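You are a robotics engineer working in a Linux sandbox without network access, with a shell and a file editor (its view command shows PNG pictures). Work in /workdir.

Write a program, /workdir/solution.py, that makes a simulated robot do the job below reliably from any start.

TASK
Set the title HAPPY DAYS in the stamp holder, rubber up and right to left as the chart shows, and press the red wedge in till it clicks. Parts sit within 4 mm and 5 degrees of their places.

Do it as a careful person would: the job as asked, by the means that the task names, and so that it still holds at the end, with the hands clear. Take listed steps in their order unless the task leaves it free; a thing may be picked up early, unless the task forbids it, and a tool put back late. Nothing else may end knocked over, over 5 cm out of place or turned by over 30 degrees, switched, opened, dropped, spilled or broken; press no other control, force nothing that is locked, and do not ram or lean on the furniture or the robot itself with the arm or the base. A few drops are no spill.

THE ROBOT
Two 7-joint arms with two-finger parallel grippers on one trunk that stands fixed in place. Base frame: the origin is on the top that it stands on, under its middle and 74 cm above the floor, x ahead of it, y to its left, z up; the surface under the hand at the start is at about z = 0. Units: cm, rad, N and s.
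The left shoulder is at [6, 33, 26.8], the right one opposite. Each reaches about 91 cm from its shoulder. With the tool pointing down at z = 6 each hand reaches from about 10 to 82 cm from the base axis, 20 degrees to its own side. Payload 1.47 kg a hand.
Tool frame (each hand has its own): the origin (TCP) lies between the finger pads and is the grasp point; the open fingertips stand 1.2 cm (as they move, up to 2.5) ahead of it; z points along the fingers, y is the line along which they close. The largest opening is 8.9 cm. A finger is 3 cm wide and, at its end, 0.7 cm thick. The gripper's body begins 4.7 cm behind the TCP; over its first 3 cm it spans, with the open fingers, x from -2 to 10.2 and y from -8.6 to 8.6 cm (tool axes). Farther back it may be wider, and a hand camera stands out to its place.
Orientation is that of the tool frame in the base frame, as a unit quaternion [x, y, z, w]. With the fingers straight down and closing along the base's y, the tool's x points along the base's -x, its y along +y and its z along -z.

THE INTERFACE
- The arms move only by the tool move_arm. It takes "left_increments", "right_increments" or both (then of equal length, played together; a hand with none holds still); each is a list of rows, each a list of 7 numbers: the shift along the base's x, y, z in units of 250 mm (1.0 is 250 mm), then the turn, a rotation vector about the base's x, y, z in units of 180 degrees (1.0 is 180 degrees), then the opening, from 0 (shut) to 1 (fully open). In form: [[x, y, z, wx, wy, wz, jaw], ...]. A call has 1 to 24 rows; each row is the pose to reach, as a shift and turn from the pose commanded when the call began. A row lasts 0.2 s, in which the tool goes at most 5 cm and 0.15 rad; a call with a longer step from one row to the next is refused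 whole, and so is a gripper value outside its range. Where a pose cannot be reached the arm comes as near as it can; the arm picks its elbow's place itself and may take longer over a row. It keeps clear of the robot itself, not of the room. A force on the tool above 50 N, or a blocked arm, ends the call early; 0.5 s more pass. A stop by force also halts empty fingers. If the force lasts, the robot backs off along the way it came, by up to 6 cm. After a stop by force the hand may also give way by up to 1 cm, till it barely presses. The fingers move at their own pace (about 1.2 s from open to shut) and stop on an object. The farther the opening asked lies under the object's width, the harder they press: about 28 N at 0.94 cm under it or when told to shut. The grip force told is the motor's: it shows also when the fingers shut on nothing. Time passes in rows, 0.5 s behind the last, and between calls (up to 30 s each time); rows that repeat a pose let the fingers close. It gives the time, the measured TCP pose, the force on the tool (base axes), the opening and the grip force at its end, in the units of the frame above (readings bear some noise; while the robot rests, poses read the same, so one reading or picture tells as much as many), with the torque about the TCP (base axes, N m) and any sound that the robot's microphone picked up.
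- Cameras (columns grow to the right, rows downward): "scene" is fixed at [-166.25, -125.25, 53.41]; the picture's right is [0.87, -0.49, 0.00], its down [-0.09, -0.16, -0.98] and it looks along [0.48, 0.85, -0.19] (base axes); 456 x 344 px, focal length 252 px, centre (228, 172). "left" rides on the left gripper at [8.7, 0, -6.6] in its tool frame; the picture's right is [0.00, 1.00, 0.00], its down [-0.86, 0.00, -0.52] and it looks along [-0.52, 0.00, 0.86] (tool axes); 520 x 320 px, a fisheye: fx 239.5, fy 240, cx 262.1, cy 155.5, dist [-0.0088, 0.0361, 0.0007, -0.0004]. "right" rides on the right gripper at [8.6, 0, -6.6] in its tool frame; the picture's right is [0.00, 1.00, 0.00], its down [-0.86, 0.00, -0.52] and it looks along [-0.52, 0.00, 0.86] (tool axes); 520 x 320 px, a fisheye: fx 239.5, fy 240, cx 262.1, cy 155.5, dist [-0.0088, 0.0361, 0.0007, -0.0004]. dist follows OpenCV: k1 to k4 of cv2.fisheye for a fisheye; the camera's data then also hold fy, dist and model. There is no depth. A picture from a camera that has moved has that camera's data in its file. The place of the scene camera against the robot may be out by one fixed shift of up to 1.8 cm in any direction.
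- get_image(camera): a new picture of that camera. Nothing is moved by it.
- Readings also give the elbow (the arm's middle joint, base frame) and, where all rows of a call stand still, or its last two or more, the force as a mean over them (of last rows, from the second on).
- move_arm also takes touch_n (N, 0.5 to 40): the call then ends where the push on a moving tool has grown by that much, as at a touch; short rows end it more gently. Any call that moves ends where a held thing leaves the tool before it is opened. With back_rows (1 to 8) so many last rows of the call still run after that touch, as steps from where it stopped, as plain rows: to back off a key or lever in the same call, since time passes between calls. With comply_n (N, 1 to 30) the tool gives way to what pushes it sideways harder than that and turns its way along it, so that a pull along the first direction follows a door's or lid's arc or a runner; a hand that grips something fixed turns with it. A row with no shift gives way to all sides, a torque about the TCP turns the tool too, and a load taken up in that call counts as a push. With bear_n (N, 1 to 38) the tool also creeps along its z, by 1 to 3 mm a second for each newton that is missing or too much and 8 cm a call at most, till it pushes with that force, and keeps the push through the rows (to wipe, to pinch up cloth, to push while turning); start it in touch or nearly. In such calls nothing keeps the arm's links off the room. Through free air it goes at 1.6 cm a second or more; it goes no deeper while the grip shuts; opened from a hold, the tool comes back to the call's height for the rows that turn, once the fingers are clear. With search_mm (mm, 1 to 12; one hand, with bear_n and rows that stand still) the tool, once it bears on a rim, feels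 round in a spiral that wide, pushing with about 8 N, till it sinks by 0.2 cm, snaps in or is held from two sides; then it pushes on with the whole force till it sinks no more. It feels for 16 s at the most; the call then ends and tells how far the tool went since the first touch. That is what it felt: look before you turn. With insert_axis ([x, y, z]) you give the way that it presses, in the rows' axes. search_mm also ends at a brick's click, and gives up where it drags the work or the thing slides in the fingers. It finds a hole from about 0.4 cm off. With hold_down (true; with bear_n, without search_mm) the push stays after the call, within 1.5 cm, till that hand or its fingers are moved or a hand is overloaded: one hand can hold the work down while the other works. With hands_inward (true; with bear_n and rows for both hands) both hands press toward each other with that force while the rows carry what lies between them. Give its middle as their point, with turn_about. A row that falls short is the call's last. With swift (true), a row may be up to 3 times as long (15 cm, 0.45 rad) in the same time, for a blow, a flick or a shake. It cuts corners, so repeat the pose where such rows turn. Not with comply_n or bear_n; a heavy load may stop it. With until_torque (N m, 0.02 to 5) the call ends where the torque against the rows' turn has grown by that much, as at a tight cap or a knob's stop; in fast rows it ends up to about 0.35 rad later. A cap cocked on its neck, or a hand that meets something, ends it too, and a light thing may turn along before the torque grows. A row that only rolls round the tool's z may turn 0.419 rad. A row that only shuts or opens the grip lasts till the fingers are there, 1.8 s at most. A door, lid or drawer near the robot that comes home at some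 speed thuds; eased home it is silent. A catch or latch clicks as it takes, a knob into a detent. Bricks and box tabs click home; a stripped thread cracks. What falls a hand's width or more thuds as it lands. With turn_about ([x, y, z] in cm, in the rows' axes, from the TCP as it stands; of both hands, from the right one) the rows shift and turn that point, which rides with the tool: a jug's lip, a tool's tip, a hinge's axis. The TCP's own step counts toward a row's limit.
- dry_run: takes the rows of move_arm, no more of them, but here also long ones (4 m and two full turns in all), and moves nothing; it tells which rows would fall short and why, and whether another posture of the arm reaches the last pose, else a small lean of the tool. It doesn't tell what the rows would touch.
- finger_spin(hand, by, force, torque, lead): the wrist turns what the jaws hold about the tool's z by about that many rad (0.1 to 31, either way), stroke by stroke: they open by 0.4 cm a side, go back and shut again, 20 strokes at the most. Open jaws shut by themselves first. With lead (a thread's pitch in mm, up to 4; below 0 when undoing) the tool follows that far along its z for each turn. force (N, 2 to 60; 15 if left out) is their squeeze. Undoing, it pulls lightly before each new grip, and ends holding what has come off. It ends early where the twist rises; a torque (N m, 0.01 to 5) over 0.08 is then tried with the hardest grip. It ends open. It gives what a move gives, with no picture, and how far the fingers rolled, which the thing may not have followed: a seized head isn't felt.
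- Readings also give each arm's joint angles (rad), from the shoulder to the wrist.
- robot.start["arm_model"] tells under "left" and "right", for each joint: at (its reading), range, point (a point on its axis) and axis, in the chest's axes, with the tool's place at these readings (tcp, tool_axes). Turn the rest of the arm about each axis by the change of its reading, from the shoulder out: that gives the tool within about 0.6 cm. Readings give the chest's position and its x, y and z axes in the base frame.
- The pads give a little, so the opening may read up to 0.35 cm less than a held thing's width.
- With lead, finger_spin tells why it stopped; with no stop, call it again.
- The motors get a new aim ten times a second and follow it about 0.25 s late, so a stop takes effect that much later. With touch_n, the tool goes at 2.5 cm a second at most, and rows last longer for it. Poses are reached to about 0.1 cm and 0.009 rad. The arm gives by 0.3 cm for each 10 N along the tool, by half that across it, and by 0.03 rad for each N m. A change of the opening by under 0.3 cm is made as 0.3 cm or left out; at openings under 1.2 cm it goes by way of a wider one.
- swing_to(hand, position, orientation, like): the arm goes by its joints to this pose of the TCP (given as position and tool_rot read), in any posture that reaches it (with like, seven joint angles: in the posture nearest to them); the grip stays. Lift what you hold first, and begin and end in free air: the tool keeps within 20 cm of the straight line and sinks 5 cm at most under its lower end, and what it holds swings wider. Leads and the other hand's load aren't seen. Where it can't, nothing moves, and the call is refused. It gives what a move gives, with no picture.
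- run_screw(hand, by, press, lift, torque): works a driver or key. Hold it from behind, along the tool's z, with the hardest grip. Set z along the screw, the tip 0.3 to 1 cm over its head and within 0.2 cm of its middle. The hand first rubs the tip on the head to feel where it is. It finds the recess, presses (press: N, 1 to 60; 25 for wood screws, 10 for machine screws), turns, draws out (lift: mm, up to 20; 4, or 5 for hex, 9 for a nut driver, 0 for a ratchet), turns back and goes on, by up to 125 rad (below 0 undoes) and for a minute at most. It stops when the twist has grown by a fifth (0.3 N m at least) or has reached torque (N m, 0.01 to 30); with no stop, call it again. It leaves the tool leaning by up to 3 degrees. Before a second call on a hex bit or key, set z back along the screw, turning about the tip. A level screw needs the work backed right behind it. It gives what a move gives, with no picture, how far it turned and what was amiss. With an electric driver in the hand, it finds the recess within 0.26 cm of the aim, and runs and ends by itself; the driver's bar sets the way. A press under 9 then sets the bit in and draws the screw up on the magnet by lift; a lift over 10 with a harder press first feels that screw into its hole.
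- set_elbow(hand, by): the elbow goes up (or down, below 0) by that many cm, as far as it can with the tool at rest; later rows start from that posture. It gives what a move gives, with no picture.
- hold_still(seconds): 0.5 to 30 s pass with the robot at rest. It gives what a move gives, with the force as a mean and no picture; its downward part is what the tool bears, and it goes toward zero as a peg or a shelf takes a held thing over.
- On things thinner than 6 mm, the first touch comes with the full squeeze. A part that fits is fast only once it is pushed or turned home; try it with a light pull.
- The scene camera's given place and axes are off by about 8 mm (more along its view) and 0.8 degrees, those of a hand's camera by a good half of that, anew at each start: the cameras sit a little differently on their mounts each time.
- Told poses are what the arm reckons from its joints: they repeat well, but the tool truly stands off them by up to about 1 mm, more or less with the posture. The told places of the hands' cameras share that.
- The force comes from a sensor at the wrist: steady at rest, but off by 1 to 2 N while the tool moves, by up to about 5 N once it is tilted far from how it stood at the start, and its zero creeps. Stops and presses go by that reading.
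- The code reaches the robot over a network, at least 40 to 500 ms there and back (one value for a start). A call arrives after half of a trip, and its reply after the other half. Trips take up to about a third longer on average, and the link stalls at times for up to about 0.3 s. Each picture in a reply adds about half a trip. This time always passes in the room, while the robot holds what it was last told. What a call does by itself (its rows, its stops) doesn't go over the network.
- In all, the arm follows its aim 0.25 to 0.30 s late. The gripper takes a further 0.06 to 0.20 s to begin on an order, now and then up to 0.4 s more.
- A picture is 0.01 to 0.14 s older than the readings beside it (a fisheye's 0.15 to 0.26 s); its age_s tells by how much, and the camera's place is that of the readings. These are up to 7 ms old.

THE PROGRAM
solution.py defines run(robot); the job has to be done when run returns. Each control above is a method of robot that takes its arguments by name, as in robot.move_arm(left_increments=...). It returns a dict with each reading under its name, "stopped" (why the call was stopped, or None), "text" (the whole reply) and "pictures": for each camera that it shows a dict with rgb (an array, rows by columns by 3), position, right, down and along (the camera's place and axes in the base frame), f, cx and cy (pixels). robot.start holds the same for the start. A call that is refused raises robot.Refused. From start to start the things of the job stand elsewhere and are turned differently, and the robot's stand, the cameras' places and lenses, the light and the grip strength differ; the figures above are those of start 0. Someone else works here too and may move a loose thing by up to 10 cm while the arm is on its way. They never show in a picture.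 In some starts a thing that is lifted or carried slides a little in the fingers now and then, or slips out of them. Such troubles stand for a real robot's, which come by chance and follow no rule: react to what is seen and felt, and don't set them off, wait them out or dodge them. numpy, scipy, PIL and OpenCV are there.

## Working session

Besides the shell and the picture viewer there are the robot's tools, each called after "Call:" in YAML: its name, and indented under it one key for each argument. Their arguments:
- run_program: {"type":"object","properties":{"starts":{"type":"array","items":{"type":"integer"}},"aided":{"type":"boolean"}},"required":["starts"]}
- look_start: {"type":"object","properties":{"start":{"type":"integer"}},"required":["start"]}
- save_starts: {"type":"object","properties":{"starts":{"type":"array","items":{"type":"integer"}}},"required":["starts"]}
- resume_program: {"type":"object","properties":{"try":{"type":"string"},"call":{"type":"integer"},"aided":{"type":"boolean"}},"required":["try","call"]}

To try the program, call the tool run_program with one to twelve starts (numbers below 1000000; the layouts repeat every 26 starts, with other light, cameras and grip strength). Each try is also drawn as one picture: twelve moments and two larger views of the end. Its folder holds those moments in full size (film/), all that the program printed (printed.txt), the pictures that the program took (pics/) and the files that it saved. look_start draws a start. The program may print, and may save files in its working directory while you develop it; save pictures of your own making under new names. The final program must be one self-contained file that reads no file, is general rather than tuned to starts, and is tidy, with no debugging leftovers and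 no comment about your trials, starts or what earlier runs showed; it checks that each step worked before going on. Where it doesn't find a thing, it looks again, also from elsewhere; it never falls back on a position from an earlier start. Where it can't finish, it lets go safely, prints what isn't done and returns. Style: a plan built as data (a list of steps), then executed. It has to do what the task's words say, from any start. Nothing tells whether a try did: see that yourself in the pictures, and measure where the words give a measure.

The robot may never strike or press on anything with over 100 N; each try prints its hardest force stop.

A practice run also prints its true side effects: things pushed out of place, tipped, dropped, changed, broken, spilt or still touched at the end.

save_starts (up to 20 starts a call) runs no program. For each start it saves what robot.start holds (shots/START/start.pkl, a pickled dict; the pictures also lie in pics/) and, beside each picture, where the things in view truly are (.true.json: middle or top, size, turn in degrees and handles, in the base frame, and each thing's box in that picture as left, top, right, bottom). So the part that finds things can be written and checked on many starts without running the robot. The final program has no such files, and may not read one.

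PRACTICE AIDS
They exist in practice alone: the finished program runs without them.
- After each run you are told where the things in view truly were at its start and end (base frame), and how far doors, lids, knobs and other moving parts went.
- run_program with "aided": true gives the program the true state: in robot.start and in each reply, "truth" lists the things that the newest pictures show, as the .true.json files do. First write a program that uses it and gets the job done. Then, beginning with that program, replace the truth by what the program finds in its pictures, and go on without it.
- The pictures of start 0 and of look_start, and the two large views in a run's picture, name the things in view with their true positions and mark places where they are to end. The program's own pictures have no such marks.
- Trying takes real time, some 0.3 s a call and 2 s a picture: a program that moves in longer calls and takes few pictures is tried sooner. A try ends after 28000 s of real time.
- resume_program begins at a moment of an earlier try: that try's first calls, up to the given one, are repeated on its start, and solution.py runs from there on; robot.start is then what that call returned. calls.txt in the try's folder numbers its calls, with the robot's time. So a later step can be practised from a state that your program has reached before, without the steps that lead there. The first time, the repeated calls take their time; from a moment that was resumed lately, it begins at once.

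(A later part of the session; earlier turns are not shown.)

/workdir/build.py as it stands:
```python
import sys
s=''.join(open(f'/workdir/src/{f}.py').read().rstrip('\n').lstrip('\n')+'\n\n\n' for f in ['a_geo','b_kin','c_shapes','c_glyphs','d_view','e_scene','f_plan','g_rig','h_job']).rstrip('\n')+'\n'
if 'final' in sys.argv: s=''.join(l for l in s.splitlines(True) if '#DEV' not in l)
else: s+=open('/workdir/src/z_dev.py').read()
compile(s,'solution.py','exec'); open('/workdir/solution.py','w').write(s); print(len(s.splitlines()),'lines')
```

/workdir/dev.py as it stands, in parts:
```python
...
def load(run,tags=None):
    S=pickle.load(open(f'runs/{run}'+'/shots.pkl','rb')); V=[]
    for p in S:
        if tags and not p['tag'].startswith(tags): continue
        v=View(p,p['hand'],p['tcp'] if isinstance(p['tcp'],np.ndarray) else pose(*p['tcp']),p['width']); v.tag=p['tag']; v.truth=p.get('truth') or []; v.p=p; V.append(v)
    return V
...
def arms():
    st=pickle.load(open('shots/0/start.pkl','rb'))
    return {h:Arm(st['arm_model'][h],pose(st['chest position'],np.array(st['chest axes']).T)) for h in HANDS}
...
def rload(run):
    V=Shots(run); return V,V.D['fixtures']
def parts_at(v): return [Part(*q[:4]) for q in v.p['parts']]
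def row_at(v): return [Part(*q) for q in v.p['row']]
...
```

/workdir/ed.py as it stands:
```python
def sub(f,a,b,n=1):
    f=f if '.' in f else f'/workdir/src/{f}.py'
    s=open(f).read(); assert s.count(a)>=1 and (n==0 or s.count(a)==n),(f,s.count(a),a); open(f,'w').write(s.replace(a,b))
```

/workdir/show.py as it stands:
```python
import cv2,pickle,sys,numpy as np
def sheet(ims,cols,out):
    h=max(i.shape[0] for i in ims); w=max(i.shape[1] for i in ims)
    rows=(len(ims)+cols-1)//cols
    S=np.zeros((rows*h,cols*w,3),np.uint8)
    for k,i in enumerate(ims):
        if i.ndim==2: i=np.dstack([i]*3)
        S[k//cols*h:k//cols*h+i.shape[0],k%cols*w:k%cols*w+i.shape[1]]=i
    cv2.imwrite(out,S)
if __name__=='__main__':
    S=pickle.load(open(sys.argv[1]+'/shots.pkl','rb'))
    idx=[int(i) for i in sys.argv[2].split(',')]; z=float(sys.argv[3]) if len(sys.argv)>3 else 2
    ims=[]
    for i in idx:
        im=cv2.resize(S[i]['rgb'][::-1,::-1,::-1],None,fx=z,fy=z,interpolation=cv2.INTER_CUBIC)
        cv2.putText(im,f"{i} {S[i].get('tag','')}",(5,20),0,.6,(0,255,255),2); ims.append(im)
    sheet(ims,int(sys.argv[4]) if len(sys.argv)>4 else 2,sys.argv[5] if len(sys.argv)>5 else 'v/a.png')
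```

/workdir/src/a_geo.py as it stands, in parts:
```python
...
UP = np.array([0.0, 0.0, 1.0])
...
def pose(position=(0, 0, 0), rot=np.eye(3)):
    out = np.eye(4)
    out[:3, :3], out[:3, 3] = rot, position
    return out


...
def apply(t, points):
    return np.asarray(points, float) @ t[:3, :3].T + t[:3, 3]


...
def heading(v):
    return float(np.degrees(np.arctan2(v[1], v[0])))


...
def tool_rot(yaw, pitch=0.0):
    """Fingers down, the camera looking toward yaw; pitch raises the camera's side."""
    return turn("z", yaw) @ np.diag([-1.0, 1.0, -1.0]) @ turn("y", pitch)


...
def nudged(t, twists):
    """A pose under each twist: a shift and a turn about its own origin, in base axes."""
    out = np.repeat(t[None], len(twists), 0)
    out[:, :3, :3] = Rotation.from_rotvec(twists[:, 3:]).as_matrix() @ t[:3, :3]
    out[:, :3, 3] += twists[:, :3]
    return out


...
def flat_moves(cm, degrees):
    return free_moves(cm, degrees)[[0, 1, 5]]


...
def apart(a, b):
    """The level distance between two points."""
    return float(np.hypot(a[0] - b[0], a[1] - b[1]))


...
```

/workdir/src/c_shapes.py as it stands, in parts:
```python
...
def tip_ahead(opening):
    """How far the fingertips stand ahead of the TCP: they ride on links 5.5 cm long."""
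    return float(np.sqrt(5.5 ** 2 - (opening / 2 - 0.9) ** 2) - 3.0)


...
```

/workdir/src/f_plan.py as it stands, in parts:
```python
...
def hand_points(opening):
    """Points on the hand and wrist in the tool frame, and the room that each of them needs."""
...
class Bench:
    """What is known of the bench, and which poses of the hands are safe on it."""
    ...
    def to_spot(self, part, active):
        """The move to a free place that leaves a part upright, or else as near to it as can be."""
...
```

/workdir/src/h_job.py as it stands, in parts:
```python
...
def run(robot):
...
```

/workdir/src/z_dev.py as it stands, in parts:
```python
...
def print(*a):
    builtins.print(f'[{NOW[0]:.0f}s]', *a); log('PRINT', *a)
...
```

View /workdir/o.png

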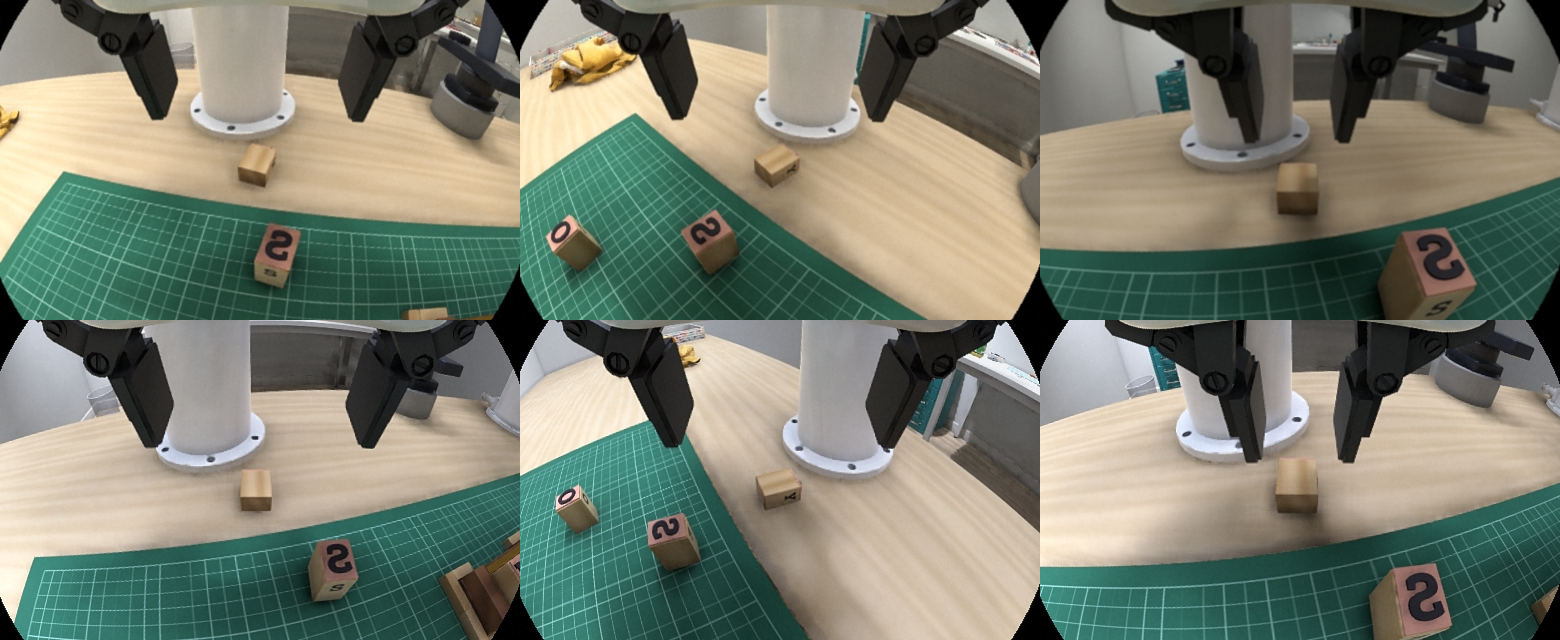

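```bash
cd /workdir && cat > t54.py <<'E'
from dev import *
A=arms(); out=[]
def near(tool,o,h):
    P=apply(tool,hand_points(round(float(o),1))[0]); r=[]
    for n,a in A.items():
        d=np.hypot(*(P[:,:2]-a.shoulder[:2]).T); k=d.argmin(); r.append((round(d[k],2),'own' if n==h else 'other',n[0],round(heading(P[k]-a.shoulder)),round(P[k,2],1)))
    return min(r)
for d in sorted(glob.glob('runs/0[12]*/run.pkl')):
    S=pickle.load(open(d,'rb'))['shots']
    for s in S:
        if s['tag']=='pick_up':
            r=near(s['tcp'],s['width'],s['hand'])
            if r[0]<10.3: out.append((*r,d[5:-8]))
for o in sorted(out): print(*o,end=' | ')
print()
print(near(pose((16.51,-29.54,11.28),tool_rot(-190,-12)),3.57,'left'),near(pose((16.87,-29.6,10.73),tool_rot(-190,-22)),3.57,'left'),near(pose((16.39,-27.31,9.14),tool_rot(80,66)),3.95,'left'))
E
python3 t54.py; grep -h "did not get down\|no clear way" runs/01[89]*/log.txt runs/02*/log.txt | wc -l; grep "did not get down\|no clear way" runs/01[89]*/log.txt runs/02*/log.txt | cut -c6-80
```

```text
7.79 other r 22 15.2 016_start17 | 7.88 other r 43 35.4 019_start42 | 7.95 other l -34 19.2 023_start116 | 8.03 other r 36 38.9 016_start13 | 8.13 other r 57 36.4 020_start48 | 8.14 other l -56 39.0 019_start23 | 8.14 other l -34 13.8 018_start12 | 8.18 other r 44 18.4 022_start74 | 8.19 other l -30 13.9 014_start1 | 8.2 other l 1 24.0 023_start116 | 8.2 other l 2 24.0 018_start12 | 8.27 other r 39 16.4 019_start19 | 8.3 other r 39 40.0 023_start110 | 8.31 other r 81 5.8 019_start42 | 8.33 other r -12 20.7 018_start14 | 8.33 other r 44 18.4 020_start48 | 8.44 other l -28 40.4 020_start24 | 8.44 other r 4 5.7 018_start32 | 8.49 other r 41 24.0 018_start32 | 8.5 other r -30 20.8 023_start114 | 8.54 other l -27 40.4 022_start76 | 8.57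 other r 27 20.8 016_start17 | 8.61 other r 28 20.7 015_start17 | 8.69 other r 12 19.3 021_start49 | 8.72 other r -29 20.7 021_start36 | 8.73 other l -28 40.1 021_start41 | 8.73 own r 7 6.1 023_start110 | 8.75 other l -50 13.9 019_start51 | 8.76 other r 7 6.2 022_start68 | 8.79 other r 53 35.4 016_start4 | 8.8 other r 7 6.2 019_start42 | 8.83 other l -29 40.0 019_start41 | 8.85 other r 39 24.0 018_start31 | 8.85 other r 39 24.0 023_start109 | 8.86 other r 12 13.8 022_start75 | 8.87 other l -50 19.3 020_start51 | 8.89 other l -51 19.4 022_start77 | 8.89 other r 73 16.4 016_start9 | 8.92 other l -28 40.0 020_start41 | 8.95 other r 7 6.3 021_start42 | 9.02 other l -29 24.0 022_start67 | 9.02 other r 68 15.3 021_start36 | 9.03 other r 67 15.3 016_start10 | 9.05 other l -90 19.0 020_start24 | 9.06 other r 73 16.4 023_start113 | 9.11 other r 61 39.1 015_start22 | 9.11 other r 67 15.2 023_start114 | 9.12 other l -19 13.8 022_start71 | 9.13 other l -19 19.3 020_start19 | 9.13 other l -18 13.8 019_start19 | 9.19 other r 47 25.4 015_start17 | 9.25 other r 28 40.1 020_start20 | 9.3 other l -68 17.4 022_start72 | 9.32 other l -69 17.3 020_start20 | 9.34 other l -26 36.5 023_start109 | 9.37 other l -18 15.9 018_start31 | 9.41 other r 29 40.0 019_start20 | 9.45 other l -65 13.0 019_start20 | 9.45 other r 70 17.3 022_start77 | 9.46 other l -33 40.0 018_start11 | 9.46 own r 6 7.8 018_start28 | 9.47 other l -32 39.9 023_start115 | 9.47 other l -27 36.5 018_start31 | 9.49 other l -19 15.8 023_start109 | 9.5 other r 28 24.0 022_start72 | 9.51 other r 9 40.0 023_start113 | 9.52 other r 70 17.3 020_start51 | 9.6 other r 14 15.3 018_start14 | 9.62 other r 8 24.0 016_start9 | 9.63 other l -32 16.5 020_start20 | 9.63 own r 14 6.2 021_start33 | 9.65 other r 34 36.5 022_start68 | 9.72 other l -19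 12.8 022_start75 | 9.81 other l -19 12.7 021_start49 | 9.85 other l -36 36.5 022_start75 | 9.87 other r 21 11.9 023_start106 | 9.92 other r 7 15.0 019_start18 | 9.93 other r 5 16.2 022_start33 | 9.93 other r 21 15.8 023_start108 | 9.93 other r 27 18.7 021_start33 | 9.94 other r 5 20.7 018_start28 | 9.94 other r 5 20.7 023_start106 | 9.95 other r 27 18.7 015_start7 | 9.95 other r 75 35.5 019_start19 | 9.97 other l -18 12.8 019_start23 | 10.01 other r 28 14.5 016_start7 | 10.02 other l -53 34.3 021_start47 | 10.03 other r 21 15.9 016_start4 | 10.05 other l -36 36.5 021_start49 | 10.11 other r 4 16.3 015_start7 | 10.14 other r 27 18.8 022_start33 | 10.14 own r 13 6.2 016_start7 | 10.18 other r 20 25.4 015_start21 | 10.19 other r 19 25.5 022_start73 | 10.22 other r 19 25.5 021_start47 | 10.27 other l -50 40.0 023_start105 | 
(np.float64(8.08), 'other', 'r', 5, np.float64(10.0)) (np.float64(8.25), 'other', 'r', 9, np.float64(9.0)) (np.float64(7.88), 'other', 'r', 32, np.float64(10.0))
7
020_start20/log.txt:[662s #87] PRINT A: no clear way for the arm
020_start41/log.txt:[1075s #111] PRINT wedge: no clear way for the arm
021_start41/log.txt:[948s #93] PRINT wedge: no clear way for the arm
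021_start42/log.txt:[368s #46] PRINT H: the fingers did not get down beside
023_start110/log.txt:[446s #51] PRINT Y: no clear way for the arm
023_start110/log.txt:[460s #51] PRINT Y: no clear way for the arm
023_start110/log.txt:[480s #51] PRINT Y: no clear way for the arm
```

```bash
cd /workdir && cat t15.py && python3 - <<'E'
from ed import sub
sub('f_plan','''        """A cost for working cramped or stretched."""
''','''        """A cost for working cramped, stretched or with the fingertips close to the robot."""
''')
sub('f_plan','''        return max(0.0, (22 - reach) / 10, (reach - 63) / 10)
''','''        gap = min(apart(apply(tool, tip_ahead(0) * UP), at) - radius for at, radius in self.columns)
        return max(0.0, (22 - reach) / 10, (reach - 63) / 10) + 2 * max(0.0, 3.5 - gap)
''')
E
cat > t52.py <<'E'
from dev import *
V,F=rload('023_start110'); v=V[63]
b=Bench(arms()); b.fixtures=F; b.parts=parts_at(V[64]); b.row=row_at(V[64])
p=[q for q in b.parts if q.name=='?'][0]
t0=p.pose.copy(); rng=np.random.default_rng(0)
for k in range(8):
    p.pose=t0 if k==0 else nudged(t0,rng.normal(size=(1,3))@flat_moves(.1,1))[0]
    m=b.to_spot(p,'left'); P=apply(m.pick,hand_points(round(m.opening,1))[0])
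    print(p.at,m.hand,m.pick[:3,3],round(np.degrees(np.arcsin(m.pick[2,0]))),np.hypot(*(P[:,:2]-(6,-33)).T).min().round(2))
E
python3 t52.py
```

```text
from dev import *
ks=[int(a) for a in sys.argv[1:]] or range(26)
for k in ks:
    f=f'cache/013_start{k}_all.pkl'
    if os.path.exists(f):
        b=Bench(arms()); b.fixtures,P=pickle.load(open(f,'rb')); b.parts=[Part(*p) for p in P]
        need=list(TITLE)
        for p in b.parts:
            if p.name in need: need.remove(p.name)
        for p in b.parts:
            if p.name=='?': p.name=need.pop(0)
    else: b=layout(k)
    out=[]; act='right'; t0=time.time()
    for name in [*TITLE,'wedge']:
        for n in range(4):
            c=[p for p in b.parts if p.name==name]
            if not c: out.append(name+':none'); b.row.append(Part(name,slot_pose(b.fixtures['holder'],len(b.row)))); break
            m=next(filter(None,(b.to_row(p,act) for p in c)),None)
            if m:
                b.parts.remove(m.part); b.row.append(Part(name,slot_pose(b.fixtures['holder'],len(b.row)))); act=m.hand; out.append(act[0]+('!' if m.opening-m.width<1 else '')); break
            m=next(filter(None,(b.to_spot(p,act) for p in c)),None)
            if not m:
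                out.append(f'FAIL {name} {c[0].at}'); b.parts.remove(c[0]); b.row.append(Part(name,slot_pose(b.fixtures['holder'],len(b.row)))); break
            tilt=lambda T:np.degrees(np.arcsin(T[2,0]))
            out.append(f'({name}{m.hand[0]} w{m.width} p{tilt(m.pick):.0f}>{tilt(m.place):.0f} r{b.room(m.pick,m.opening,b.solids(m.part)):.2f} {m.goal[0,3]:.0f},{m.goal[1,3]:.0f})'); m.part.pose=m.goal; act=m.hand
    print(k,'%.0fs'%(time.time()-t0),' '.join(out),flush=True)
[ 15.88 -29.56   0.9 ] left [ 17.38 -29.82   3.  ] -12 8.96
[ 15.89 -29.57   0.9 ] left [ 17.39 -29.82   3.  ] -12 9.0
[ 15.89 -29.61   0.9 ] left [ 17.39 -29.86   3.  ] -12 8.98
[ 16.01 -29.46   0.9 ] left [ 17.5  -29.74   3.  ] -12 9.05
[ 15.75 -29.62   0.9 ] left [ 17.25 -29.88   3.  ] -12 8.83
[ 15.65 -29.58   0.9 ] left [ 17.14 -29.87   3.  ] -12 8.66
[ 15.81 -29.61   0.9 ] left [ 17.3  -29.88   3.  ] -12 8.87
[ 15.92 -29.45   0.9 ] left [ 17.42 -29.72   3.  ] -12 9.0
```

```bash
cd /workdir && export OMP_NUM_THREADS=1 && sed 's/^ks=/Bench.strain=lambda s,h,t:(lambda r:max(0.0,(22-r)\/10,(r-63)\/10))(apart(t[:3,3]-24*t[:3,2],s.arms[h].shoulder))\nks=/' t15.py > t15old.py && (python3 t15.py > o1.txt & python3 t15old.py > o2.txt; wait); diff <(sed 's/ [0-9]*s / /' o2.txt) <(sed 's/ [0-9]*s / /' o1.txt); grep -c FAIL o1.txt; cut -c1-220 o1.txt
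```

```text
0
0 4s (Hr w1.8 p0>0 r1.03 34,10) r l l r r r r r (Yr w2.4 p-12>-12 r1.40 29,-44) r (Sr w1.8 p-28>-28 r0.58 29,-44) r r
1 0s r r r r r l l r l l l
2 2s r r r r r (*r w1.8 p0>0 r0.54 33,15) r r r (Yl w1.8 p-12>-12 r0.45 31,-27) l l l
3 0s r r r r l l l r l l l
4 4s (Hr w1.8 p0>0 r1.40 35,25) r r r r l (*l w1.8 p0>0 r1.04 35,25) l l l (Yl w2.4 p-12>-12 r0.64 29,-19) (Yl w2.4 p-22>68 r0.19 45,-35) r l l
5 4s r r! r (Pr w1.8 p0>0 r0.41 24,-13) r l l l! (Ar w2.4 p-12>-12 r0.64 31,25) (Ar w2.4 p-22>68 r0.19 41,37) l (Yl w1.8 p0>0 r0.92 28,-19) l l l
6 2s r l r r r r r r (Yl w2.4 p-12>-12 r0.19 33,-27) (Yl w2.4 p-22>68 r0.19 33,15) l l l
7 5s (Hr w1.8 p0>0 r1.40 34,15) r r r (Pr w2.4 p-0>0 r0.70 24,11) (Pr w2.4 p-22>68 r0.19 38,-33) r r r r l l (Sl w1.8 p-12>-12 r0.41 30,-27) (Sl w1.8 p-22>68 r0.70 30,25) l l
8 4s (Hr w1.8 p0>0 r1.01 34,6) r l r (Pr w1.8 p0>0 r0.62 34,6) r r r r r (Yr w1.8 p-12>-12 r1.40 29,-44) r l l
9 6s (Hr w1.8 p0>0 r1.33 25,-13) r r r r l l l (Al w1.8 p-0>-0 r0.63 25,-15) (Al w1.8 p-22>68 r0.70 33,35) l l l (wedgel w1.2 p0>0 r0.62 35,25) l
10 3s r! l l r r r r r l (Sl w3.3 p-12>-12 r0.12 28,-20) (Sl w2.4 p-22>68 r0.19 40,-36) r (wedgel w1.2 p0>0 r0.68 33,32) l
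11 2s (Hr w1.8 p0>0 r1.15 32,23) r r r r l l l (Ar w1.8 p0>0 r0.35 28,21) r l l l
12 1s l l r! r l r r (Ar w1.8 p0>0 r0.31 30,28) r l l l
13 3s r r! r (Pr w2.4 p0>0 r0.81 38,-28) r r r r l (Yl w3.3 p0>-0 r0.12 30,-22) (Yl w2.4 p-22>68 r0.19 33,20) l l l
14 0s r l l r l l l r l l l
15 2s l r r r l l l! (Al w1.8 p0>-0 r0.49 25,-8) (Al w1.8 p-22>68 r0.70 30,42) l l l l
16 3s r r r r r r r r! (Yl w2.4 p-12>-12 r0.64 30,-27) (Yl w2.4 p-22>68 r0.19 30,25) l l (wedgel w1.2 p0>0 r0.48 44,25) l
17 0s r r r r l l l r r l! (wedgel w2.3 p-28>62 r0.18 39,30) l
18 3s r r r r r r r (Ar w1.8 p0>0 r0.92 32,-30) r (Yr w1.8 p-22>-22 r1.15 31,-40) r l l
19 0s r l l l l l l r r r l
20 1s r r r! r l l l r (Yr w1.8 p0>0 r1.19 32,24) r r l
21 4s r (Ar w1.8 p0>0 r0.38 37,-33) r r (Pr w3.3 p0>0 r0.23 24,11) (Pr w1.8 p-22>68 r0.70 33,-29) r l l l (Ar w2.4 p-22>68 r0.19 31,-25) r r l l
22 4s r r r (Pr w1.8 p0>0 r0.54 33,-23) r l l l l l (Sl w1.8 p12>12 r0.50 23,-15) (Sl w1.8 p-22>68 r0.70 31,37) l (wedgel w1.2 p0>0 r0.45 39,37) l
23 0s r A:none r r l l l A:none l l l
24 1s l l r r r l l (Ar w1.8 p0>0 r0.72 30,28) r l l l
25 1s r r r (Pr w2.4 p0>0 r0.55 31,25) r l l! l l l l r
```

```bash
cd /workdir && python3 build.py
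```

```text
1929 lines
```

Call:
run_program:
  starts: [136,117,118,119,120,121,122,123,124,125,126,127]
  aided: false

```text
start 136: the program ran to its end; ended at 566 s after 327 calls; force stops 0; side effects: none; picture: runs/024_start136/film.png
truly, at the start (base frame, cm): letter h stamp middle [34.3, 14.1, 3.0], turned 41.0 degrees; letter a stamp middle [16.3, -23.5, 1.6], turned 11.0 degrees; letter p stamp middle [24.1, 8.1, 3.0], turned 45.0 degrees; letter p stamp middle [32.5, -28.5, 3.0], turned -83.0 degrees; letter y stamp middle [16.0, -29.5, 0.9], turned 168.0 degrees; star stamp middle [45.8, 11.5, 3.0], turned -94.0 degrees; letter d stamp middle [33.0, -24.2, 3.0], turned -85.0 degrees; letter a stamp middle [25.5, 14.5, 3.0], turned -90.0 degrees; letter y stamp middle [35.6, 19.2, 3.0], turned 31.0 degrees; letter s stamp middle [25.0, -27.0, 3.0], turned 80.0 degrees; red wedge middle [45.1, 25.2, 3.0], turned -165.0 degrees; letter b stamp middle [32.5, 9.0, 3.0], turned -86.0 degrees; wedge stand middle [40.0, 19.5, 2.3], turned -90.0 degrees; letter v stamp middle [25.5, 20.0, 3.0], turned -90.0 degrees; stamp chart middle [48.5, -7.0, 7.8], turned -90.0 degrees; stamp holder middle [30.5, -7.0, 2.7], turned -90.0 degrees
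truly, at the end (base frame, cm): letter h stamp middle [30.5, -15.8, 4.2], turned -90.0 degrees; letter a stamp middle [30.6, -3.2, 4.2], turned -90.0 degrees; letter p stamp middle [30.5, -10.4, 4.2], turned -90.0 degrees; letter p stamp middle [30.5, -12.2, 4.2], turned -90.0 degrees; letter y stamp middle [30.6, -1.4, 4.2], turned -90.0 degrees; star stamp middle [30.5, -6.8, 4.2], turned -90.0 degrees; letter d stamp middle [30.5, -5.0, 4.2], turned -90.0 degrees; letter a stamp middle [30.5, -14.0, 4.2], turned -90.0 degrees; letter y stamp middle [30.5, -8.6, 4.2], turned -90.0 degrees; letter s stamp middle [30.5, 0.4, 4.2], turned -90.0 degrees; red wedge middle [30.5, 2.2, 4.2], turned 90.0 degrees; letter b stamp middle [32.5, 9.0, 3.0], turned -86.0 degrees; stamp holder middle [30.5, -6.9, 2.7], turned -90.0 degrees; green project board middle [37.0, -7.0, 1.2], turned -90.0 degrees; letter v stamp middle [25.5, 20.0, 3.0], turned -90.0 degrees; stamp chart middle [48.5, -7.0, 7.8], turned -90.0 degrees

start 117: the program ran to its end; ended at 682 s after 353 calls; force stops 0; side effects: none; picture: runs/024_start117/film.png
truly, at the start (base frame, cm): letter h stamp middle [32.5, 19.5, 3.0], turned -86.0 degrees; letter a stamp middle [17.4, -18.3, 1.6], turned -165.0 degrees; letter p stamp middle [23.4, 18.0, 3.0], turned 92.0 degrees; letter p stamp middle [32.8, -21.6, 3.0], turned -66.0 degrees; letter y stamp middle [17.0, -25.8, 0.9], turned -85.0 degrees; star stamp middle [38.6, 11.9, 3.0], turned 30.0 degrees; letter d stamp middle [32.5, -18.0, 3.0], turned -96.0 degrees; letter a stamp middle [18.6, 20.6, 1.6], turned -146.0 degrees; letter y stamp middle [32.5, 25.0, 3.0], turned -83.0 degrees; letter s stamp middle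 [23.4, -19.8, 3.0], turned -49.0 degrees; red wedge middle [35.8, 31.2, 3.0], turned -35.0 degrees; stamp chart middle [48.5, -2.0, 7.8], turned -90.0 degrees; letter r stamp middle [39.5, -21.0, 3.0], turned -96.0 degrees; wedge stand middle [40.0, 24.5, 2.3], turned -90.0 degrees; stamp holder middle [30.5, -2.0, 2.7], turned -90.0 degrees; letter v stamp middle [25.5, 25.0, 3.0], turned -90.0 degrees
truly, at the end (base frame, cm): letter h stamp middle [30.5, -10.8, 4.2], turned -90.0 degrees; letter a stamp middle [30.6, -9.0, 4.2], turned -90.0 degrees; letter p stamp middle [30.5, -7.2, 4.2], turned -90.0 degrees; letter p stamp middle [30.5, -5.4, 4.2], turned -90.0 degrees; letter y stamp middle [30.5, 3.6, 4.2], turned -90.0 degrees; star stamp middle [30.5, -1.8, 4.2], turned -90.0 degrees; letter d stamp middle [30.5, 0.0, 4.2], turned -90.0 degrees; letter a stamp middle [30.5, 1.8, 4.2], turned -90.0 degrees; letter y stamp middle [30.5, -3.6, 4.2], turned -90.0 degrees; letter s stamp middle [30.6, 5.4, 4.2], turned -90.0 degrees; red wedge middle [30.5, 7.2, 4.2], turned 90.0 degrees; stamp holder middle [30.5, -1.9, 2.7], turned -90.0 degrees; green project board middle [37.0, -2.0, 1.2], turned -90.0 degrees; letter r stamp middle [39.5, -21.0, 3.0], turned -96.0 degrees; stamp chart middle [48.5, -2.0, 7.8], turned -90.0 degrees; letter b stamp middle [32.5, 14.0, 3.0], turned -86.0 degrees
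[190s] P: it is no longer where it was seen

start 118: the program ran to its end; ended at 566 s after 308 calls; force stops 0; side effects: none; picture: runs/024_start118/film.png
truly, at the start (base frame, cm): letter h stamp middle [34.6, 13.9, 3.0], turned -70.0 degrees; letter a stamp middle [20.7, -25.8, 3.0], turned 134.0 degrees; letter p stamp middle [25.4, 6.1, 3.0], turned -179.0 degrees; letter p stamp middle [32.5, -28.5, 3.0], turned -83.0 degrees; letter y stamp middle [21.7, -36.2, 3.0], turned -86.0 degrees; star stamp middle [40.7, 6.0, 3.0], turned -123.0 degrees; letter d stamp middle [36.2, -19.3, 3.0], turned 135.0 degrees; letter a stamp middle [19.1, 17.1, 1.6], turned 83.0 degrees; letter y stamp middle [36.6, 26.0, 3.0], turned 2.0 degrees; letter s stamp middle [22.5, -30.3, 3.0], turned -165.0 degrees; red wedge middle [40.1, 23.4, 3.0], turned 91.0 degrees; stamp chart middle [48.5, -7.0, 7.8], turned -90.0 degrees; letter r stamp middle [39.5, -26.0, 3.0], turned -96.0 degrees; green project board middle [37.0, -7.0, 1.2], turned -90.0 degrees; stamp holder middle [30.5, -7.0, 2.7], turned -90.0 degrees; letter o stamp middle [32.5, -34.0, 3.0], turned -83.0 degrees
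truly, at the end (base frame, cm): letter h stamp middle [30.5, -15.8, 4.2], turned -90.0 degrees; letter a stamp middle [30.5, -14.0, 4.2], turned -90.0 degrees; letter p stamp middle [30.5, -10.4, 4.2], turned -90.0 degrees; letter p stamp middle [30.5, -12.2, 4.2], turned -90.0 degrees; letter y stamp middle [30.5, -1.4, 4.2], turned -90.0 degrees; star stamp middle [30.5, -6.8, 4.2], turned -90.0 degrees; letter d stamp middle [30.5, -5.0, 4.2], turned -90.0 degrees; letter a stamp middle [30.5, -3.2, 4.2], turned -90.0 degrees; letter y stamp middle [30.5, -8.6, 4.2], turned -90.0 degrees; letter s stamp middle [30.5, 0.4, 4.2], turned -90.0 degrees; red wedge middle [30.5, 2.2, 4.2], turned -90.0 degrees; stamp holder middle [30.5, -6.9, 2.7], turned -90.0 degrees; green project board middle [37.0, -7.0, 1.2], turned -90.0 degrees; letter r stamp middle [39.5, -26.0, 3.0], turned -96.0 degrees; stamp chart middle [48.5, -7.0, 7.8], turned -90.0 degrees; letter b stamp middle [32.5, 9.0, 3.0], turned -86.0 degrees

start 119: the program ran to its end; ended at 645 s after 358 calls; force stops 0; side effects: none; picture: runs/024_start119/film.png
truly, at the start (base frame, cm): letter h stamp middle [32.5, 29.5, 3.0], turned -86.0 degrees; letter a stamp middle [17.1, 2.3, 1.2], turned -61.0 degrees; letter p stamp middle [22.2, 13.7, 3.0], turned -51.0 degrees; letter p stamp middle [35.2, -11.4, 3.0], turned 65.0 degrees; letter y stamp middle [17.4, -15.8, 1.6], turned -86.0 degrees; star stamp middle [41.9, 24.8, 3.0], turned 14.0 degrees; letter d stamp middle [36.4, 0.1, 3.0], turned 66.0 degrees; letter a stamp middle [17.7, 26.8, 1.6], turned 130.0 degrees; letter y stamp middle [32.5, 35.0, 3.0], turned -83.0 degrees; letter s stamp middle [25.5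, -13.5, 3.0], turned -93.0 degrees; red wedge middle [40.0, 34.5, 3.4], turned -90.0 degrees; stamp chart middle [48.5, 8.0, 7.8], turned -90.0 degrees; wedge stand middle [40.0, 34.5, 2.3], turned -90.0 degrees; letter v stamp middle [25.5, 35.0, 3.0], turned -90.0 degrees; letter b stamp middle [32.5, 24.0, 3.0], turned -86.0 degrees; letter r stamp middle [39.5, -11.0, 3.0], turned -96.0 degrees
truly, at the end (base frame, cm): letter h stamp middle [30.5, -0.8, 4.2], turned -90.0 degrees; letter a stamp middle [30.5, 11.8, 4.2], turned -90.0 degrees; letter p stamp middle [30.6, 2.8, 4.2], turned -90.0 degrees; letter p stamp middle [30.5, 4.6, 4.2], turned -90.0 degrees; letter y stamp middle [30.6, 13.6, 4.2], turned -90.0 degrees; star stamp middle [30.5, 8.2, 4.2], turned -90.0 degrees; letter d stamp middle [30.5, 10.0, 4.2], turned -90.0 degrees; letter a stamp middle [30.6, 1.0, 4.2], turned -90.0 degrees; letter y stamp middle [30.5, 6.4, 4.2], turned -90.0 degrees; letter s stamp middle [30.6, 15.4, 4.2], turned -90.0 degrees; red wedge middle [30.5, 17.1, 4.2], turned 91.0 degrees; stamp holder middle [30.5, 8.0, 2.7], turned -90.0 degrees; green project board middle [37.0, 8.0, 1.2], turned -90.0 degrees; letter r stamp middle [39.5, -11.0, 3.0], turned -96.0 degrees; stamp chart middle [48.5, 8.0, 7.8], turned -90.0 degrees; letter b stamp middle [32.5, 24.0, 3.0], turned -86.0 degrees

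start 120: the program ran to its end; ended at 676 s after 369 calls; force stops 0; side effects: none; picture: runs/024_start120/film.png
truly, at the start (base frame, cm): letter h stamp middle [32.5, 14.5, 3.0], turned -86.0 degrees; letter a stamp middle [25.1, -18.7, 3.0], turned 126.0 degrees; letter p stamp middle [21.1, 7.8, 3.0], turned -150.0 degrees; letter p stamp middle [32.5, -28.5, 3.0], turned -83.0 degrees; letter y stamp middle [16.8, -29.0, 0.9], turned 170.0 degrees; star stamp middle [41.4, 14.4, 3.0], turned 87.0 degrees; letter d stamp middle [35.8, -15.4, 3.0], turned -119.0 degrees; letter a stamp middle [17.7, 16.2, 1.6], turned -164.0 degrees; letter y stamp middle [34.5, 24.8, 3.0], turned 142.0 degrees; letter s stamp middle [24.8, -25.9, 3.0], turned -116.0 degrees; red wedge middle [43.2, 22.0, 3.0], turned 67.0 degrees; stamp chart middle [48.5, -7.0, 7.8], turned -90.0 degrees; letter r stamp middle [39.5, -26.0, 3.0], turned -96.0 degrees; green project board middle [37.0, -7.0, 1.2], turned -90.0 degrees; stamp holder middle [30.5, -7.0, 2.7], turned -90.0 degrees; wedge stand middle [40.0, 19.5, 2.3], turned -90.0 degrees
truly, at the end (base frame, cm): letter h stamp middle [30.6, -15.8, 4.2], turned -90.0 degrees; letter a stamp middle [30.6, -14.0, 4.2], turned -90.0 degrees; letter p stamp middle [30.6, -10.4, 4.2], turned -90.0 degrees; letter p stamp middle [30.6, -12.2, 4.2], turned -90.0 degrees; letter y stamp middle [30.5, -1.4, 4.2], turned -90.0 degrees; star stamp middle [30.6, -6.8, 4.2], turned -90.0 degrees; letter d stamp middle [30.6, -5.0, 4.2], turned -90.0 degrees; letter a stamp middle [30.6, -3.2, 4.2], turned -90.0 degrees; letter y stamp middle [30.6, -8.6, 4.2], turned -90.0 degrees; letter s stamp middle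 [30.6, 0.4, 4.2], turned -90.0 degrees; red wedge middle [30.6, 2.2, 4.2], turned -90.0 degrees; stamp holder middle [30.5, -6.9, 2.7], turned -90.0 degrees; green project board middle [37.0, -7.0, 1.2], turned -90.0 degrees; letter r stamp middle [39.5, -26.0, 3.0], turned -96.0 degrees; stamp chart middle [48.5, -7.0, 7.8], turned -90.0 degrees; letter b stamp middle [32.5, 9.0, 3.0], turned -86.0 degrees
truly, parts that move: door lever turns from 0 (shut) to 40 (open) degrees: -0 at the start, -0 to -0 on the way, -0 at the end
[111s] H: it is no longer where it was seen

start 121: the program ran to its end; ended at 580 s after 305 calls; force stops 0; side effects: none; picture: runs/024_start121/film.png
truly, at the start (base frame, cm): letter h stamp middle [27.5, 19.5, 3.0], turned -86.0 degrees; letter a stamp middle [12.6, -11.0, 1.6], turned -137.0 degrees; letter p stamp middle [18.8, 4.6, 3.0], turned 168.0 degrees; letter p stamp middle [27.5, -23.5, 3.0], turned -83.0 degrees; letter y stamp middle [20.3, -32.2, 3.0], turned -118.0 degrees; star stamp middle [33.2, 9.3, 3.0], turned -55.0 degrees; letter d stamp middle [29.7, -16.2, 3.0], turned 60.0 degrees; letter a stamp middle [13.0, 16.7, 1.6], turned 105.0 degrees; letter y stamp middle [28.7, 25.2, 3.0], turned 90.0 degrees; letter s stamp middle [15.8, -22.9, 3.0], turned -5.0 degrees; red wedge middle [33.7, 19.8, 2.0], turned 108.0 degrees; stamp chart middle [43.5, -2.0, 7.8], turned -90.0 degrees; letter r stamp middle [34.5, -21.0, 3.0], turned -96.0 degrees; wedge stand middle [35.0, 24.5, 2.3], turned -90.0 degrees; green project board middle [32.0, -2.0, 1.2], turned -90.0 degrees; stamp holder middle [25.5, -2.0, 2.7], turned -90.0 degrees
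truly, at the end (base frame, cm): letter h stamp middle [25.5, -10.8, 4.2], turned -90.0 degrees; letter a stamp middle [25.5, -9.0, 4.2], turned -90.0 degrees; letter p stamp middle [25.5, -5.4, 4.2], turned -90.0 degrees; letter p stamp middle [25.5, -7.2, 4.2], turned -90.0 degrees; letter y stamp middle [25.5, 3.6, 4.2], turned -90.0 degrees; star stamp middle [25.5, -1.8, 4.2], turned -90.0 degrees; letter d stamp middle [25.5, 0.0, 4.2], turned -90.0 degrees; letter a stamp middle [25.6, 1.8, 4.2], turned -90.0 degrees; letter y stamp middle [25.5, -3.6, 4.2], turned -90.0 degrees; letter s stamp middle [25.6, 5.4, 4.2], turned -90.0 degrees; red wedge middle [25.5, 7.2, 4.2], turned -90.0 degrees; stamp holder middle [25.5, -2.0, 2.7], turned -90.0 degrees; green project board middle [32.0, -2.0, 1.2], turned -90.0 degrees; letter r stamp middle [34.5, -21.0, 3.0], turned -96.0 degrees; stamp chart middle [43.5, -2.0, 7.8], turned -90.0 degrees; letter b stamp middle [27.5, 14.0, 3.0], turned -86.0 degrees
[190s] P: it is no longer where it was seen

start 122: the program ran to its end; ended at 549 s after 329 calls; force stops 0; side effects: none; picture: runs/024_start122/film.png
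truly, at the start (base frame, cm): letter h stamp middle [32.5, 9.5, 3.0], turned -86.0 degrees; letter a stamp middle [25.8, -16.1, 3.0], turned -86.0 degrees; letter p stamp middle [19.0, 6.3, 1.6], turned 109.0 degrees; letter p stamp middle [32.5, -34.9, 3.0], turned -26.0 degrees; letter y stamp middle [21.5, -37.3, 3.0], turned 63.0 degrees; star stamp middle [41.7, 2.8, 3.0], turned 161.0 degrees; letter d stamp middle [36.0, -22.9, 3.0], turned -158.0 degrees; letter a stamp middle [26.7, 11.1, 3.0], turned 166.0 degrees; letter y stamp middle [37.1, 22.0, 3.0], turned -101.0 degrees; letter s stamp middle [26.2, -28.4, 3.0], turned -157.0 degrees; red wedge middle [44.3, 14.6, 3.0], turned 99.0 degrees; wedge stand middle [40.0, 14.5, 2.3], turned -90.0 degrees; letter b stamp middle [32.5, 4.0, 3.0], turned -86.0 degrees; letter v stamp middle [25.5, 15.0, 3.0], turned -90.0 degrees; stamp chart middle [48.5, -12.0, 7.8], turned -90.0 degrees; stamp holder middle [30.5, -12.0, 2.7], turned -90.0 degrees
truly, at the end (base frame, cm): letter h stamp middle [30.5, -20.8, 4.2], turned -90.0 degrees; letter a stamp middle [30.5, -8.2, 4.2], turned -90.0 degrees; letter p stamp middle [30.5, -15.4, 4.2], turned -90.0 degrees; letter p stamp middle [30.6, -17.2, 4.2], turned -90.0 degrees; letter y stamp middle [30.5, -6.4, 4.2], turned -90.0 degrees; star stamp middle [30.5, -11.8, 4.2], turned -90.0 degrees; letter d stamp middle [30.5, -10.0, 4.2], turned -90.0 degrees; letter a stamp middle [30.6, -19.0, 4.2], turned -90.0 degrees; letter y stamp middle [30.5, -13.6, 4.2], turned -90.0 degrees; letter s stamp middle [30.5, -4.6, 4.2], turned -90.0 degrees; red wedge middle [30.5, -2.9, 4.2], turned -90.0 degrees; stamp holder middle [30.5, -12.0, 2.7], turned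 -90.0 degrees; green project board middle [37.0, -12.0, 1.2], turned -90.0 degrees; letter r stamp middle [39.5, -31.0, 3.0], turned -96.0 degrees; stamp chart middle [48.5, -12.0, 7.8], turned -90.0 degrees; letter b stamp middle [32.5, 4.0, 3.0], turned -86.0 degrees

start 123: the program ran to its end; ended at 511 s after 275 calls; force stops 0; side effects: none; picture: runs/024_start123/film.png
truly, at the start (base frame, cm): letter h stamp middle [32.5, 19.5, 3.0], turned -86.0 degrees; letter a stamp middle [19.2, -14.2, 1.6], turned 174.0 degrees; letter p stamp middle [18.9, 6.2, 1.6], turned -52.0 degrees; letter p stamp middle [33.2, -22.9, 3.0], turned -74.0 degrees; letter y stamp middle [21.2, -27.2, 3.0], turned -11.0 degrees; star stamp middle [41.0, 18.4, 3.0], turned -48.0 degrees; letter d stamp middle [35.9, -15.1, 3.0], turned -134.0 degrees; letter a stamp middle [16.9, 22.8, 1.6], turned 1.0 degrees; letter y stamp middle [32.5, 25.0, 3.0], turned -83.0 degrees; letter s stamp middle [27.8, -21.8, 3.0], turned -99.0 degrees; red wedge middle [40.0, 24.5, 3.4], turned -90.0 degrees; wedge stand middle [40.0, 24.5, 2.3], turned -90.0 degrees; letter b stamp middle [32.5, 14.0, 3.0], turned -86.0 degrees; letter v stamp middle [25.5, 25.0, 3.0], turned -90.0 degrees; stamp chart middle [48.5, -2.0, 7.8], turned -90.0 degrees; letter r stamp middle [39.5, -21.0, 3.0], turned -96.0 degrees
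truly, at the end (base frame, cm): letter h stamp middle [30.5, -10.8, 4.2], turned -90.0 degrees; letter a stamp middle [30.5, 1.8, 4.2], turned -90.0 degrees; letter p stamp middle [30.5, -5.4, 4.2], turned -90.0 degrees; letter p stamp middle [30.5, -7.2, 4.2], turned -90.0 degrees; letter y stamp middle [30.5, 3.6, 4.2], turned -90.0 degrees; star stamp middle [30.5, -1.8, 4.2], turned -90.0 degrees; letter d stamp middle [30.5, 0.0, 4.2], turned -90.0 degrees; letter a stamp middle [30.5, -9.0, 4.2], turned -90.0 degrees; letter y stamp middle [30.5, -3.6, 4.2], turned -90.0 degrees; letter s stamp middle [30.5, 5.4, 4.2], turned -90.0 degrees; red wedge middle [30.5, 7.1, 4.2], turned 90.0 degrees; stamp holder middle [30.5, -2.0, 2.7], turned -90.0 degrees; green project board middle [37.0, -2.0, 1.2], turned -90.0 degrees; letter r stamp middle [39.5, -21.0, 3.0], turned -96.0 degrees; stamp chart middle [48.5, -2.0, 7.8], turned -90.0 degrees; letter b stamp middle [32.5, 14.0, 3.0], turned -86.0 degrees

start 124: the program ran to its end; ended at 645 s after 336 calls; force stops 0; side effects: none; picture: runs/024_start124/film.png
truly, at the start (base frame, cm): letter h stamp middle [32.5, 19.5, 3.0], turned -86.0 degrees; letter a stamp middle [25.4, -16.1, 3.0], turned -51.0 degrees; letter p stamp middle [15.8, 15.1, 1.6], turned -42.0 degrees; letter p stamp middle [32.5, -23.5, 3.0], turned -83.0 degrees; letter y stamp middle [17.9, -26.2, 1.6], turned -169.0 degrees; star stamp middle [40.4, 13.4, 3.0], turned 77.0 degrees; letter d stamp middle [32.5, -18.0, 3.0], turned -96.0 degrees; letter a stamp middle [17.3, 20.1, 1.6], turned 128.0 degrees; letter y stamp middle [32.5, 25.0, 3.0], turned -83.0 degrees; letter s stamp middle [27.2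, -20.5, 3.0], turned 5.0 degrees; red wedge middle [35.5, 29.1, 3.0], turned -167.0 degrees; stamp chart middle [48.5, -2.0, 7.8], turned -90.0 degrees; stamp holder middle [30.5, -2.0, 2.7], turned -90.0 degrees; green project board middle [37.0, -2.0, 1.2], turned -90.0 degrees; wedge stand middle [40.0, 24.5, 2.3], turned -90.0 degrees; letter r stamp middle [39.5, -21.0, 3.0], turned -96.0 degrees
truly, at the end (base frame, cm): letter h stamp middle [30.5, -10.8, 4.2], turned -90.0 degrees; letter a stamp middle [30.6, -9.0, 4.2], turned -90.0 degrees; letter p stamp middle [30.6, -5.4, 4.2], turned -90.0 degrees; letter p stamp middle [30.5, -7.2, 4.2], turned -90.0 degrees; letter y stamp middle [30.5, -3.6, 4.2], turned -90.0 degrees; star stamp middle [30.5, -1.8, 4.2], turned -90.0 degrees; letter d stamp middle [30.5, 0.0, 4.2], turned -90.0 degrees; letter a stamp middle [30.5, 1.8, 4.2], turned -90.0 degrees; letter y stamp middle [30.5, 3.6, 4.2], turned -90.0 degrees; letter s stamp middle [30.5, 5.4, 4.2], turned -90.0 degrees; red wedge middle [30.5, 7.2, 4.2], turned 90.0 degrees; stamp holder middle [30.5, -1.9, 2.7], turned -90.0 degrees; green project board middle [37.0, -2.0, 1.2], turned -90.0 degrees; letter r stamp middle [39.5, -21.0, 3.0], turned -96.0 degrees; stamp chart middle [48.5, -2.0, 7.8], turned -90.0 degrees; letter b stamp middle [32.5, 14.0, 3.0], turned -86.0 degrees
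truly, parts that move: door lever turns from 0 (shut) to 40 (open) degrees: -0 at the start, -0 to -0 on the way, -0 at the end
[372s] A: it is no longer where it was seen

start 125: the program ran to its end; ended at 711 s after 417 calls; force stops 0; side effects: none; picture: runs/024_start125/film.png
truly, at the start (base frame, cm): letter h stamp middle [32.5, 14.5, 3.0], turned -86.0 degrees; letter a stamp middle [25.2, -15.1, 3.0], turned 153.0 degrees; letter p stamp middle [16.6, 10.7, 1.2], turned 113.0 degrees; letter p stamp middle [32.5, -28.5, 3.0], turned -83.0 degrees; letter y stamp middle [23.6, -33.2, 3.0], turned -19.0 degrees; star stamp middle [39.5, 12.0, 3.0], turned -86.0 degrees; letter d stamp middle [32.5, -23.0, 3.0], turned -96.0 degrees; letter a stamp middle [16.7, 14.3, 0.9], turned -20.0 degrees; letter y stamp middle [32.5, 20.0, 3.0], turned -83.0 degrees; letter s stamp middle [21.0, -27.6, 3.0], turned 39.0 degrees; red wedge middle [34.3, 28.0, 3.0], turned 18.0 degrees; stamp chart middle [48.5, -7.0, 7.8], turned -90.0 degrees; stamp holder middle [30.5, -7.0, 2.7], turned -90.0 degrees; green project board middle [37.0, -7.0, 1.2], turned -90.0 degrees; letter r stamp middle [39.5, -26.0, 3.0], turned -96.0 degrees; letter b stamp middle [32.5, 9.0, 3.0], turned -86.0 degrees
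truly, at the end (base frame, cm): letter h stamp middle [30.5, -15.8, 4.2], turned -90.0 degrees; letter a stamp middle [30.5, -14.0, 4.2], turned -90.0 degrees; letter p stamp middle [30.5, -10.4, 4.2], turned -90.0 degrees; letter p stamp middle [30.5, -12.2, 4.2], turned -90.0 degrees; letter y stamp middle [30.5, -8.6, 4.2], turned -90.0 degrees; star stamp middle [30.5, -6.8, 4.2], turned -90.0 degrees; letter d stamp middle [30.5, -5.0, 4.2], turned -90.0 degrees; letter a stamp middle [30.5, -3.2, 4.2], turned -90.0 degrees; letter y stamp middle [30.6, -1.4, 4.2], turned -90.0 degrees; letter s stamp middle [30.6, 0.4, 4.2], turned -90.0 degrees; red wedge middle [30.5, 2.1, 4.2], turned -90.0 degrees; stamp holder middle [30.5, -7.0, 2.7], turned -90.0 degrees; green project board middle [37.0, -7.0, 1.2], turned -90.0 degrees; letter r stamp middle [39.5, -26.0, 3.0], turned -96.0 degrees; stamp chart middle [48.5, -7.0, 7.8], turned -90.0 degrees; letter b stamp middle [32.5, 9.0, 3.0], turned -86.0 degrees
truly, parts that move: door lever turns from 0 (shut) to 40 (open) degrees: -0 at the start, -0 to -0 on the way, -0 at the end
[333s] Y: it is no longer where it was seen
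[563s] Y: it is no longer where it was seen

start 126: the program ran to its end; ended at 743 s after 434 calls; force stops 0; side effects: none; picture: runs/024_start126/film.png
truly, at the start (base frame, cm): letter h stamp middle [27.5, 24.5, 3.0], turned -86.0 degrees; letter a stamp middle [19.3, -5.1, 3.0], turned -82.0 degrees; letter p stamp middle [16.0, 13.0, 3.0], turned -71.0 degrees; letter p stamp middle [29.3, -17.4, 3.0], turned -29.0 degrees; letter y stamp middle [20.5, -24.0, 3.0], turned -93.0 degrees; star stamp middle [31.4, 20.0, 3.0], turned -142.0 degrees; letter d stamp middle [27.5, -13.0, 3.0], turned -96.0 degrees; letter a stamp middle [15.7, 21.3, 3.0], turned 105.0 degrees; letter y stamp middle [29.5, 31.7, 3.0], turned 106.0 degrees; letter s stamp middle [11.7, -20.2, 1.2], turned -87.0 degrees; red wedge middle [39.1, 29.8, 3.0], turned -3.0 degrees; stamp chart middle [43.5, 3.0, 7.8], turned -90.0 degrees; wedge stand middle [35.0, 29.5, 2.3], turned -90.0 degrees; letter r stamp middle [34.5, -16.0, 3.0], turned -96.0 degrees; green project board middle [32.0, 3.0, 1.2], turned -90.0 degrees; stamp holder middle [25.5, 3.0, 2.7], turned -90.0 degrees
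truly, at the end (base frame, cm): letter h stamp middle [25.6, -5.8, 4.2], turned -90.0 degrees; letter a stamp middle [25.5, -4.0, 4.2], turned -90.0 degrees; letter p stamp middle [25.5, -2.2, 4.2], turned -90.0 degrees; letter p stamp middle [25.5, -0.4, 4.2], turned -90.0 degrees; letter y stamp middle [25.5, 1.4, 4.2], turned -90.0 degrees; star stamp middle [25.5, 3.2, 4.2], turned -90.0 degrees; letter d stamp middle [25.6, 5.0, 4.2], turned -90.0 degrees; letter a stamp middle [25.5, 6.8, 4.2], turned -90.0 degrees; letter y stamp middle [25.6, 8.6, 4.2], turned -90.0 degrees; letter s stamp middle [25.6, 10.4, 4.2], turned -90.0 degrees; red wedge middle [25.5, 12.2, 4.2], turned -90.0 degrees; stamp holder middle [25.5, 3.0, 2.7], turned -90.0 degrees; green project board middle [32.0, 3.0, 1.2], turned -90.0 degrees; letter r stamp middle [34.5, -16.0, 3.0], turned -96.0 degrees; stamp chart middle [43.5, 3.0, 7.8], turned -90.0 degrees; letter b stamp middle [27.5, 19.0, 3.0], turned -86.0 degrees
[158s] P: it is no longer where it was seen
[511s] S: it slipped out of the fingers
[668s] wedge: there is no room for the fingers

start 127: the program ran to its end; ended at 662 s after 376 calls; force stops 0; side effects: none; picture: runs/024_start127/film.png
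truly, at the start (base frame, cm): letter h stamp middle [34.4, 24.1, 3.0], turned -82.0 degrees; letter a stamp middle [16.6, -9.4, 0.9], turned 74.0 degrees; letter p stamp middle [25.3, 20.3, 3.0], turned -120.0 degrees; letter p stamp middle [32.5, -18.5, 3.0], turned -83.0 degrees; letter y stamp middle [18.8, -24.8, 1.6], turned -17.0 degrees; star stamp middle [38.2, 19.6, 3.0], turned 94.0 degrees; letter d stamp middle [32.5, -13.0, 3.0], turned -96.0 degrees; letter a stamp middle [16.7, 22.4, 0.9], turned -102.0 degrees; letter y stamp middle [35.3, 36.2, 3.0], turned 169.0 degrees; letter s stamp middle [17.8, -17.8, 1.6], turned 63.0 degrees; red wedge middle [44.3, 26.5, 3.0], turned -161.0 degrees; stamp chart middle [48.5, 3.0, 7.8], turned -90.0 degrees; wedge stand middle [40.0, 29.5, 2.3], turned -90.0 degrees; green project board middle [37.0, 3.0, 1.2], turned -90.0 degrees; letter r stamp middle [39.5, -16.0, 3.0], turned -96.0 degrees; stamp holder middle [30.5, 3.0, 2.7], turned -90.0 degrees
truly, at the end (base frame, cm): letter h stamp middle [30.5, -5.9, 4.2], turned -90.0 degrees; letter a stamp middle [30.5, -4.1, 4.2], turned -90.0 degrees; letter p stamp middle [30.5, -0.5, 4.2], turned -90.0 degrees; letter p stamp middle [30.5, -2.3, 4.2], turned -90.0 degrees; letter y stamp middle [30.5, 8.6, 4.2], turned -88.0 degrees; star stamp middle [30.5, 3.1, 4.2], turned -90.0 degrees; letter d stamp middle [30.6, 4.9, 4.2], turned -90.0 degrees; letter a stamp middle [30.5, 6.7, 4.2], turned -90.0 degrees; letter y stamp middle [30.5, 1.3, 4.2], turned -90.0 degrees; letter s stamp middle [30.6, 10.4, 4.2], turned -88.0 degrees; red wedge middle [30.5, 12.1, 4.2], turned 90.0 degrees; stamp holder middle [30.5, 3.0, 2.7], turned -90.0 degrees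; green project board middle [37.0, 3.0, 1.2], turned -90.0 degrees; letter r stamp middle [39.5, -16.0, 3.0], turned -96.0 degrees; stamp chart middle [48.5, 3.0, 7.8], turned -90.0 degrees; letter b stamp middle [32.5, 19.0, 3.0], turned -86.0 degrees
```

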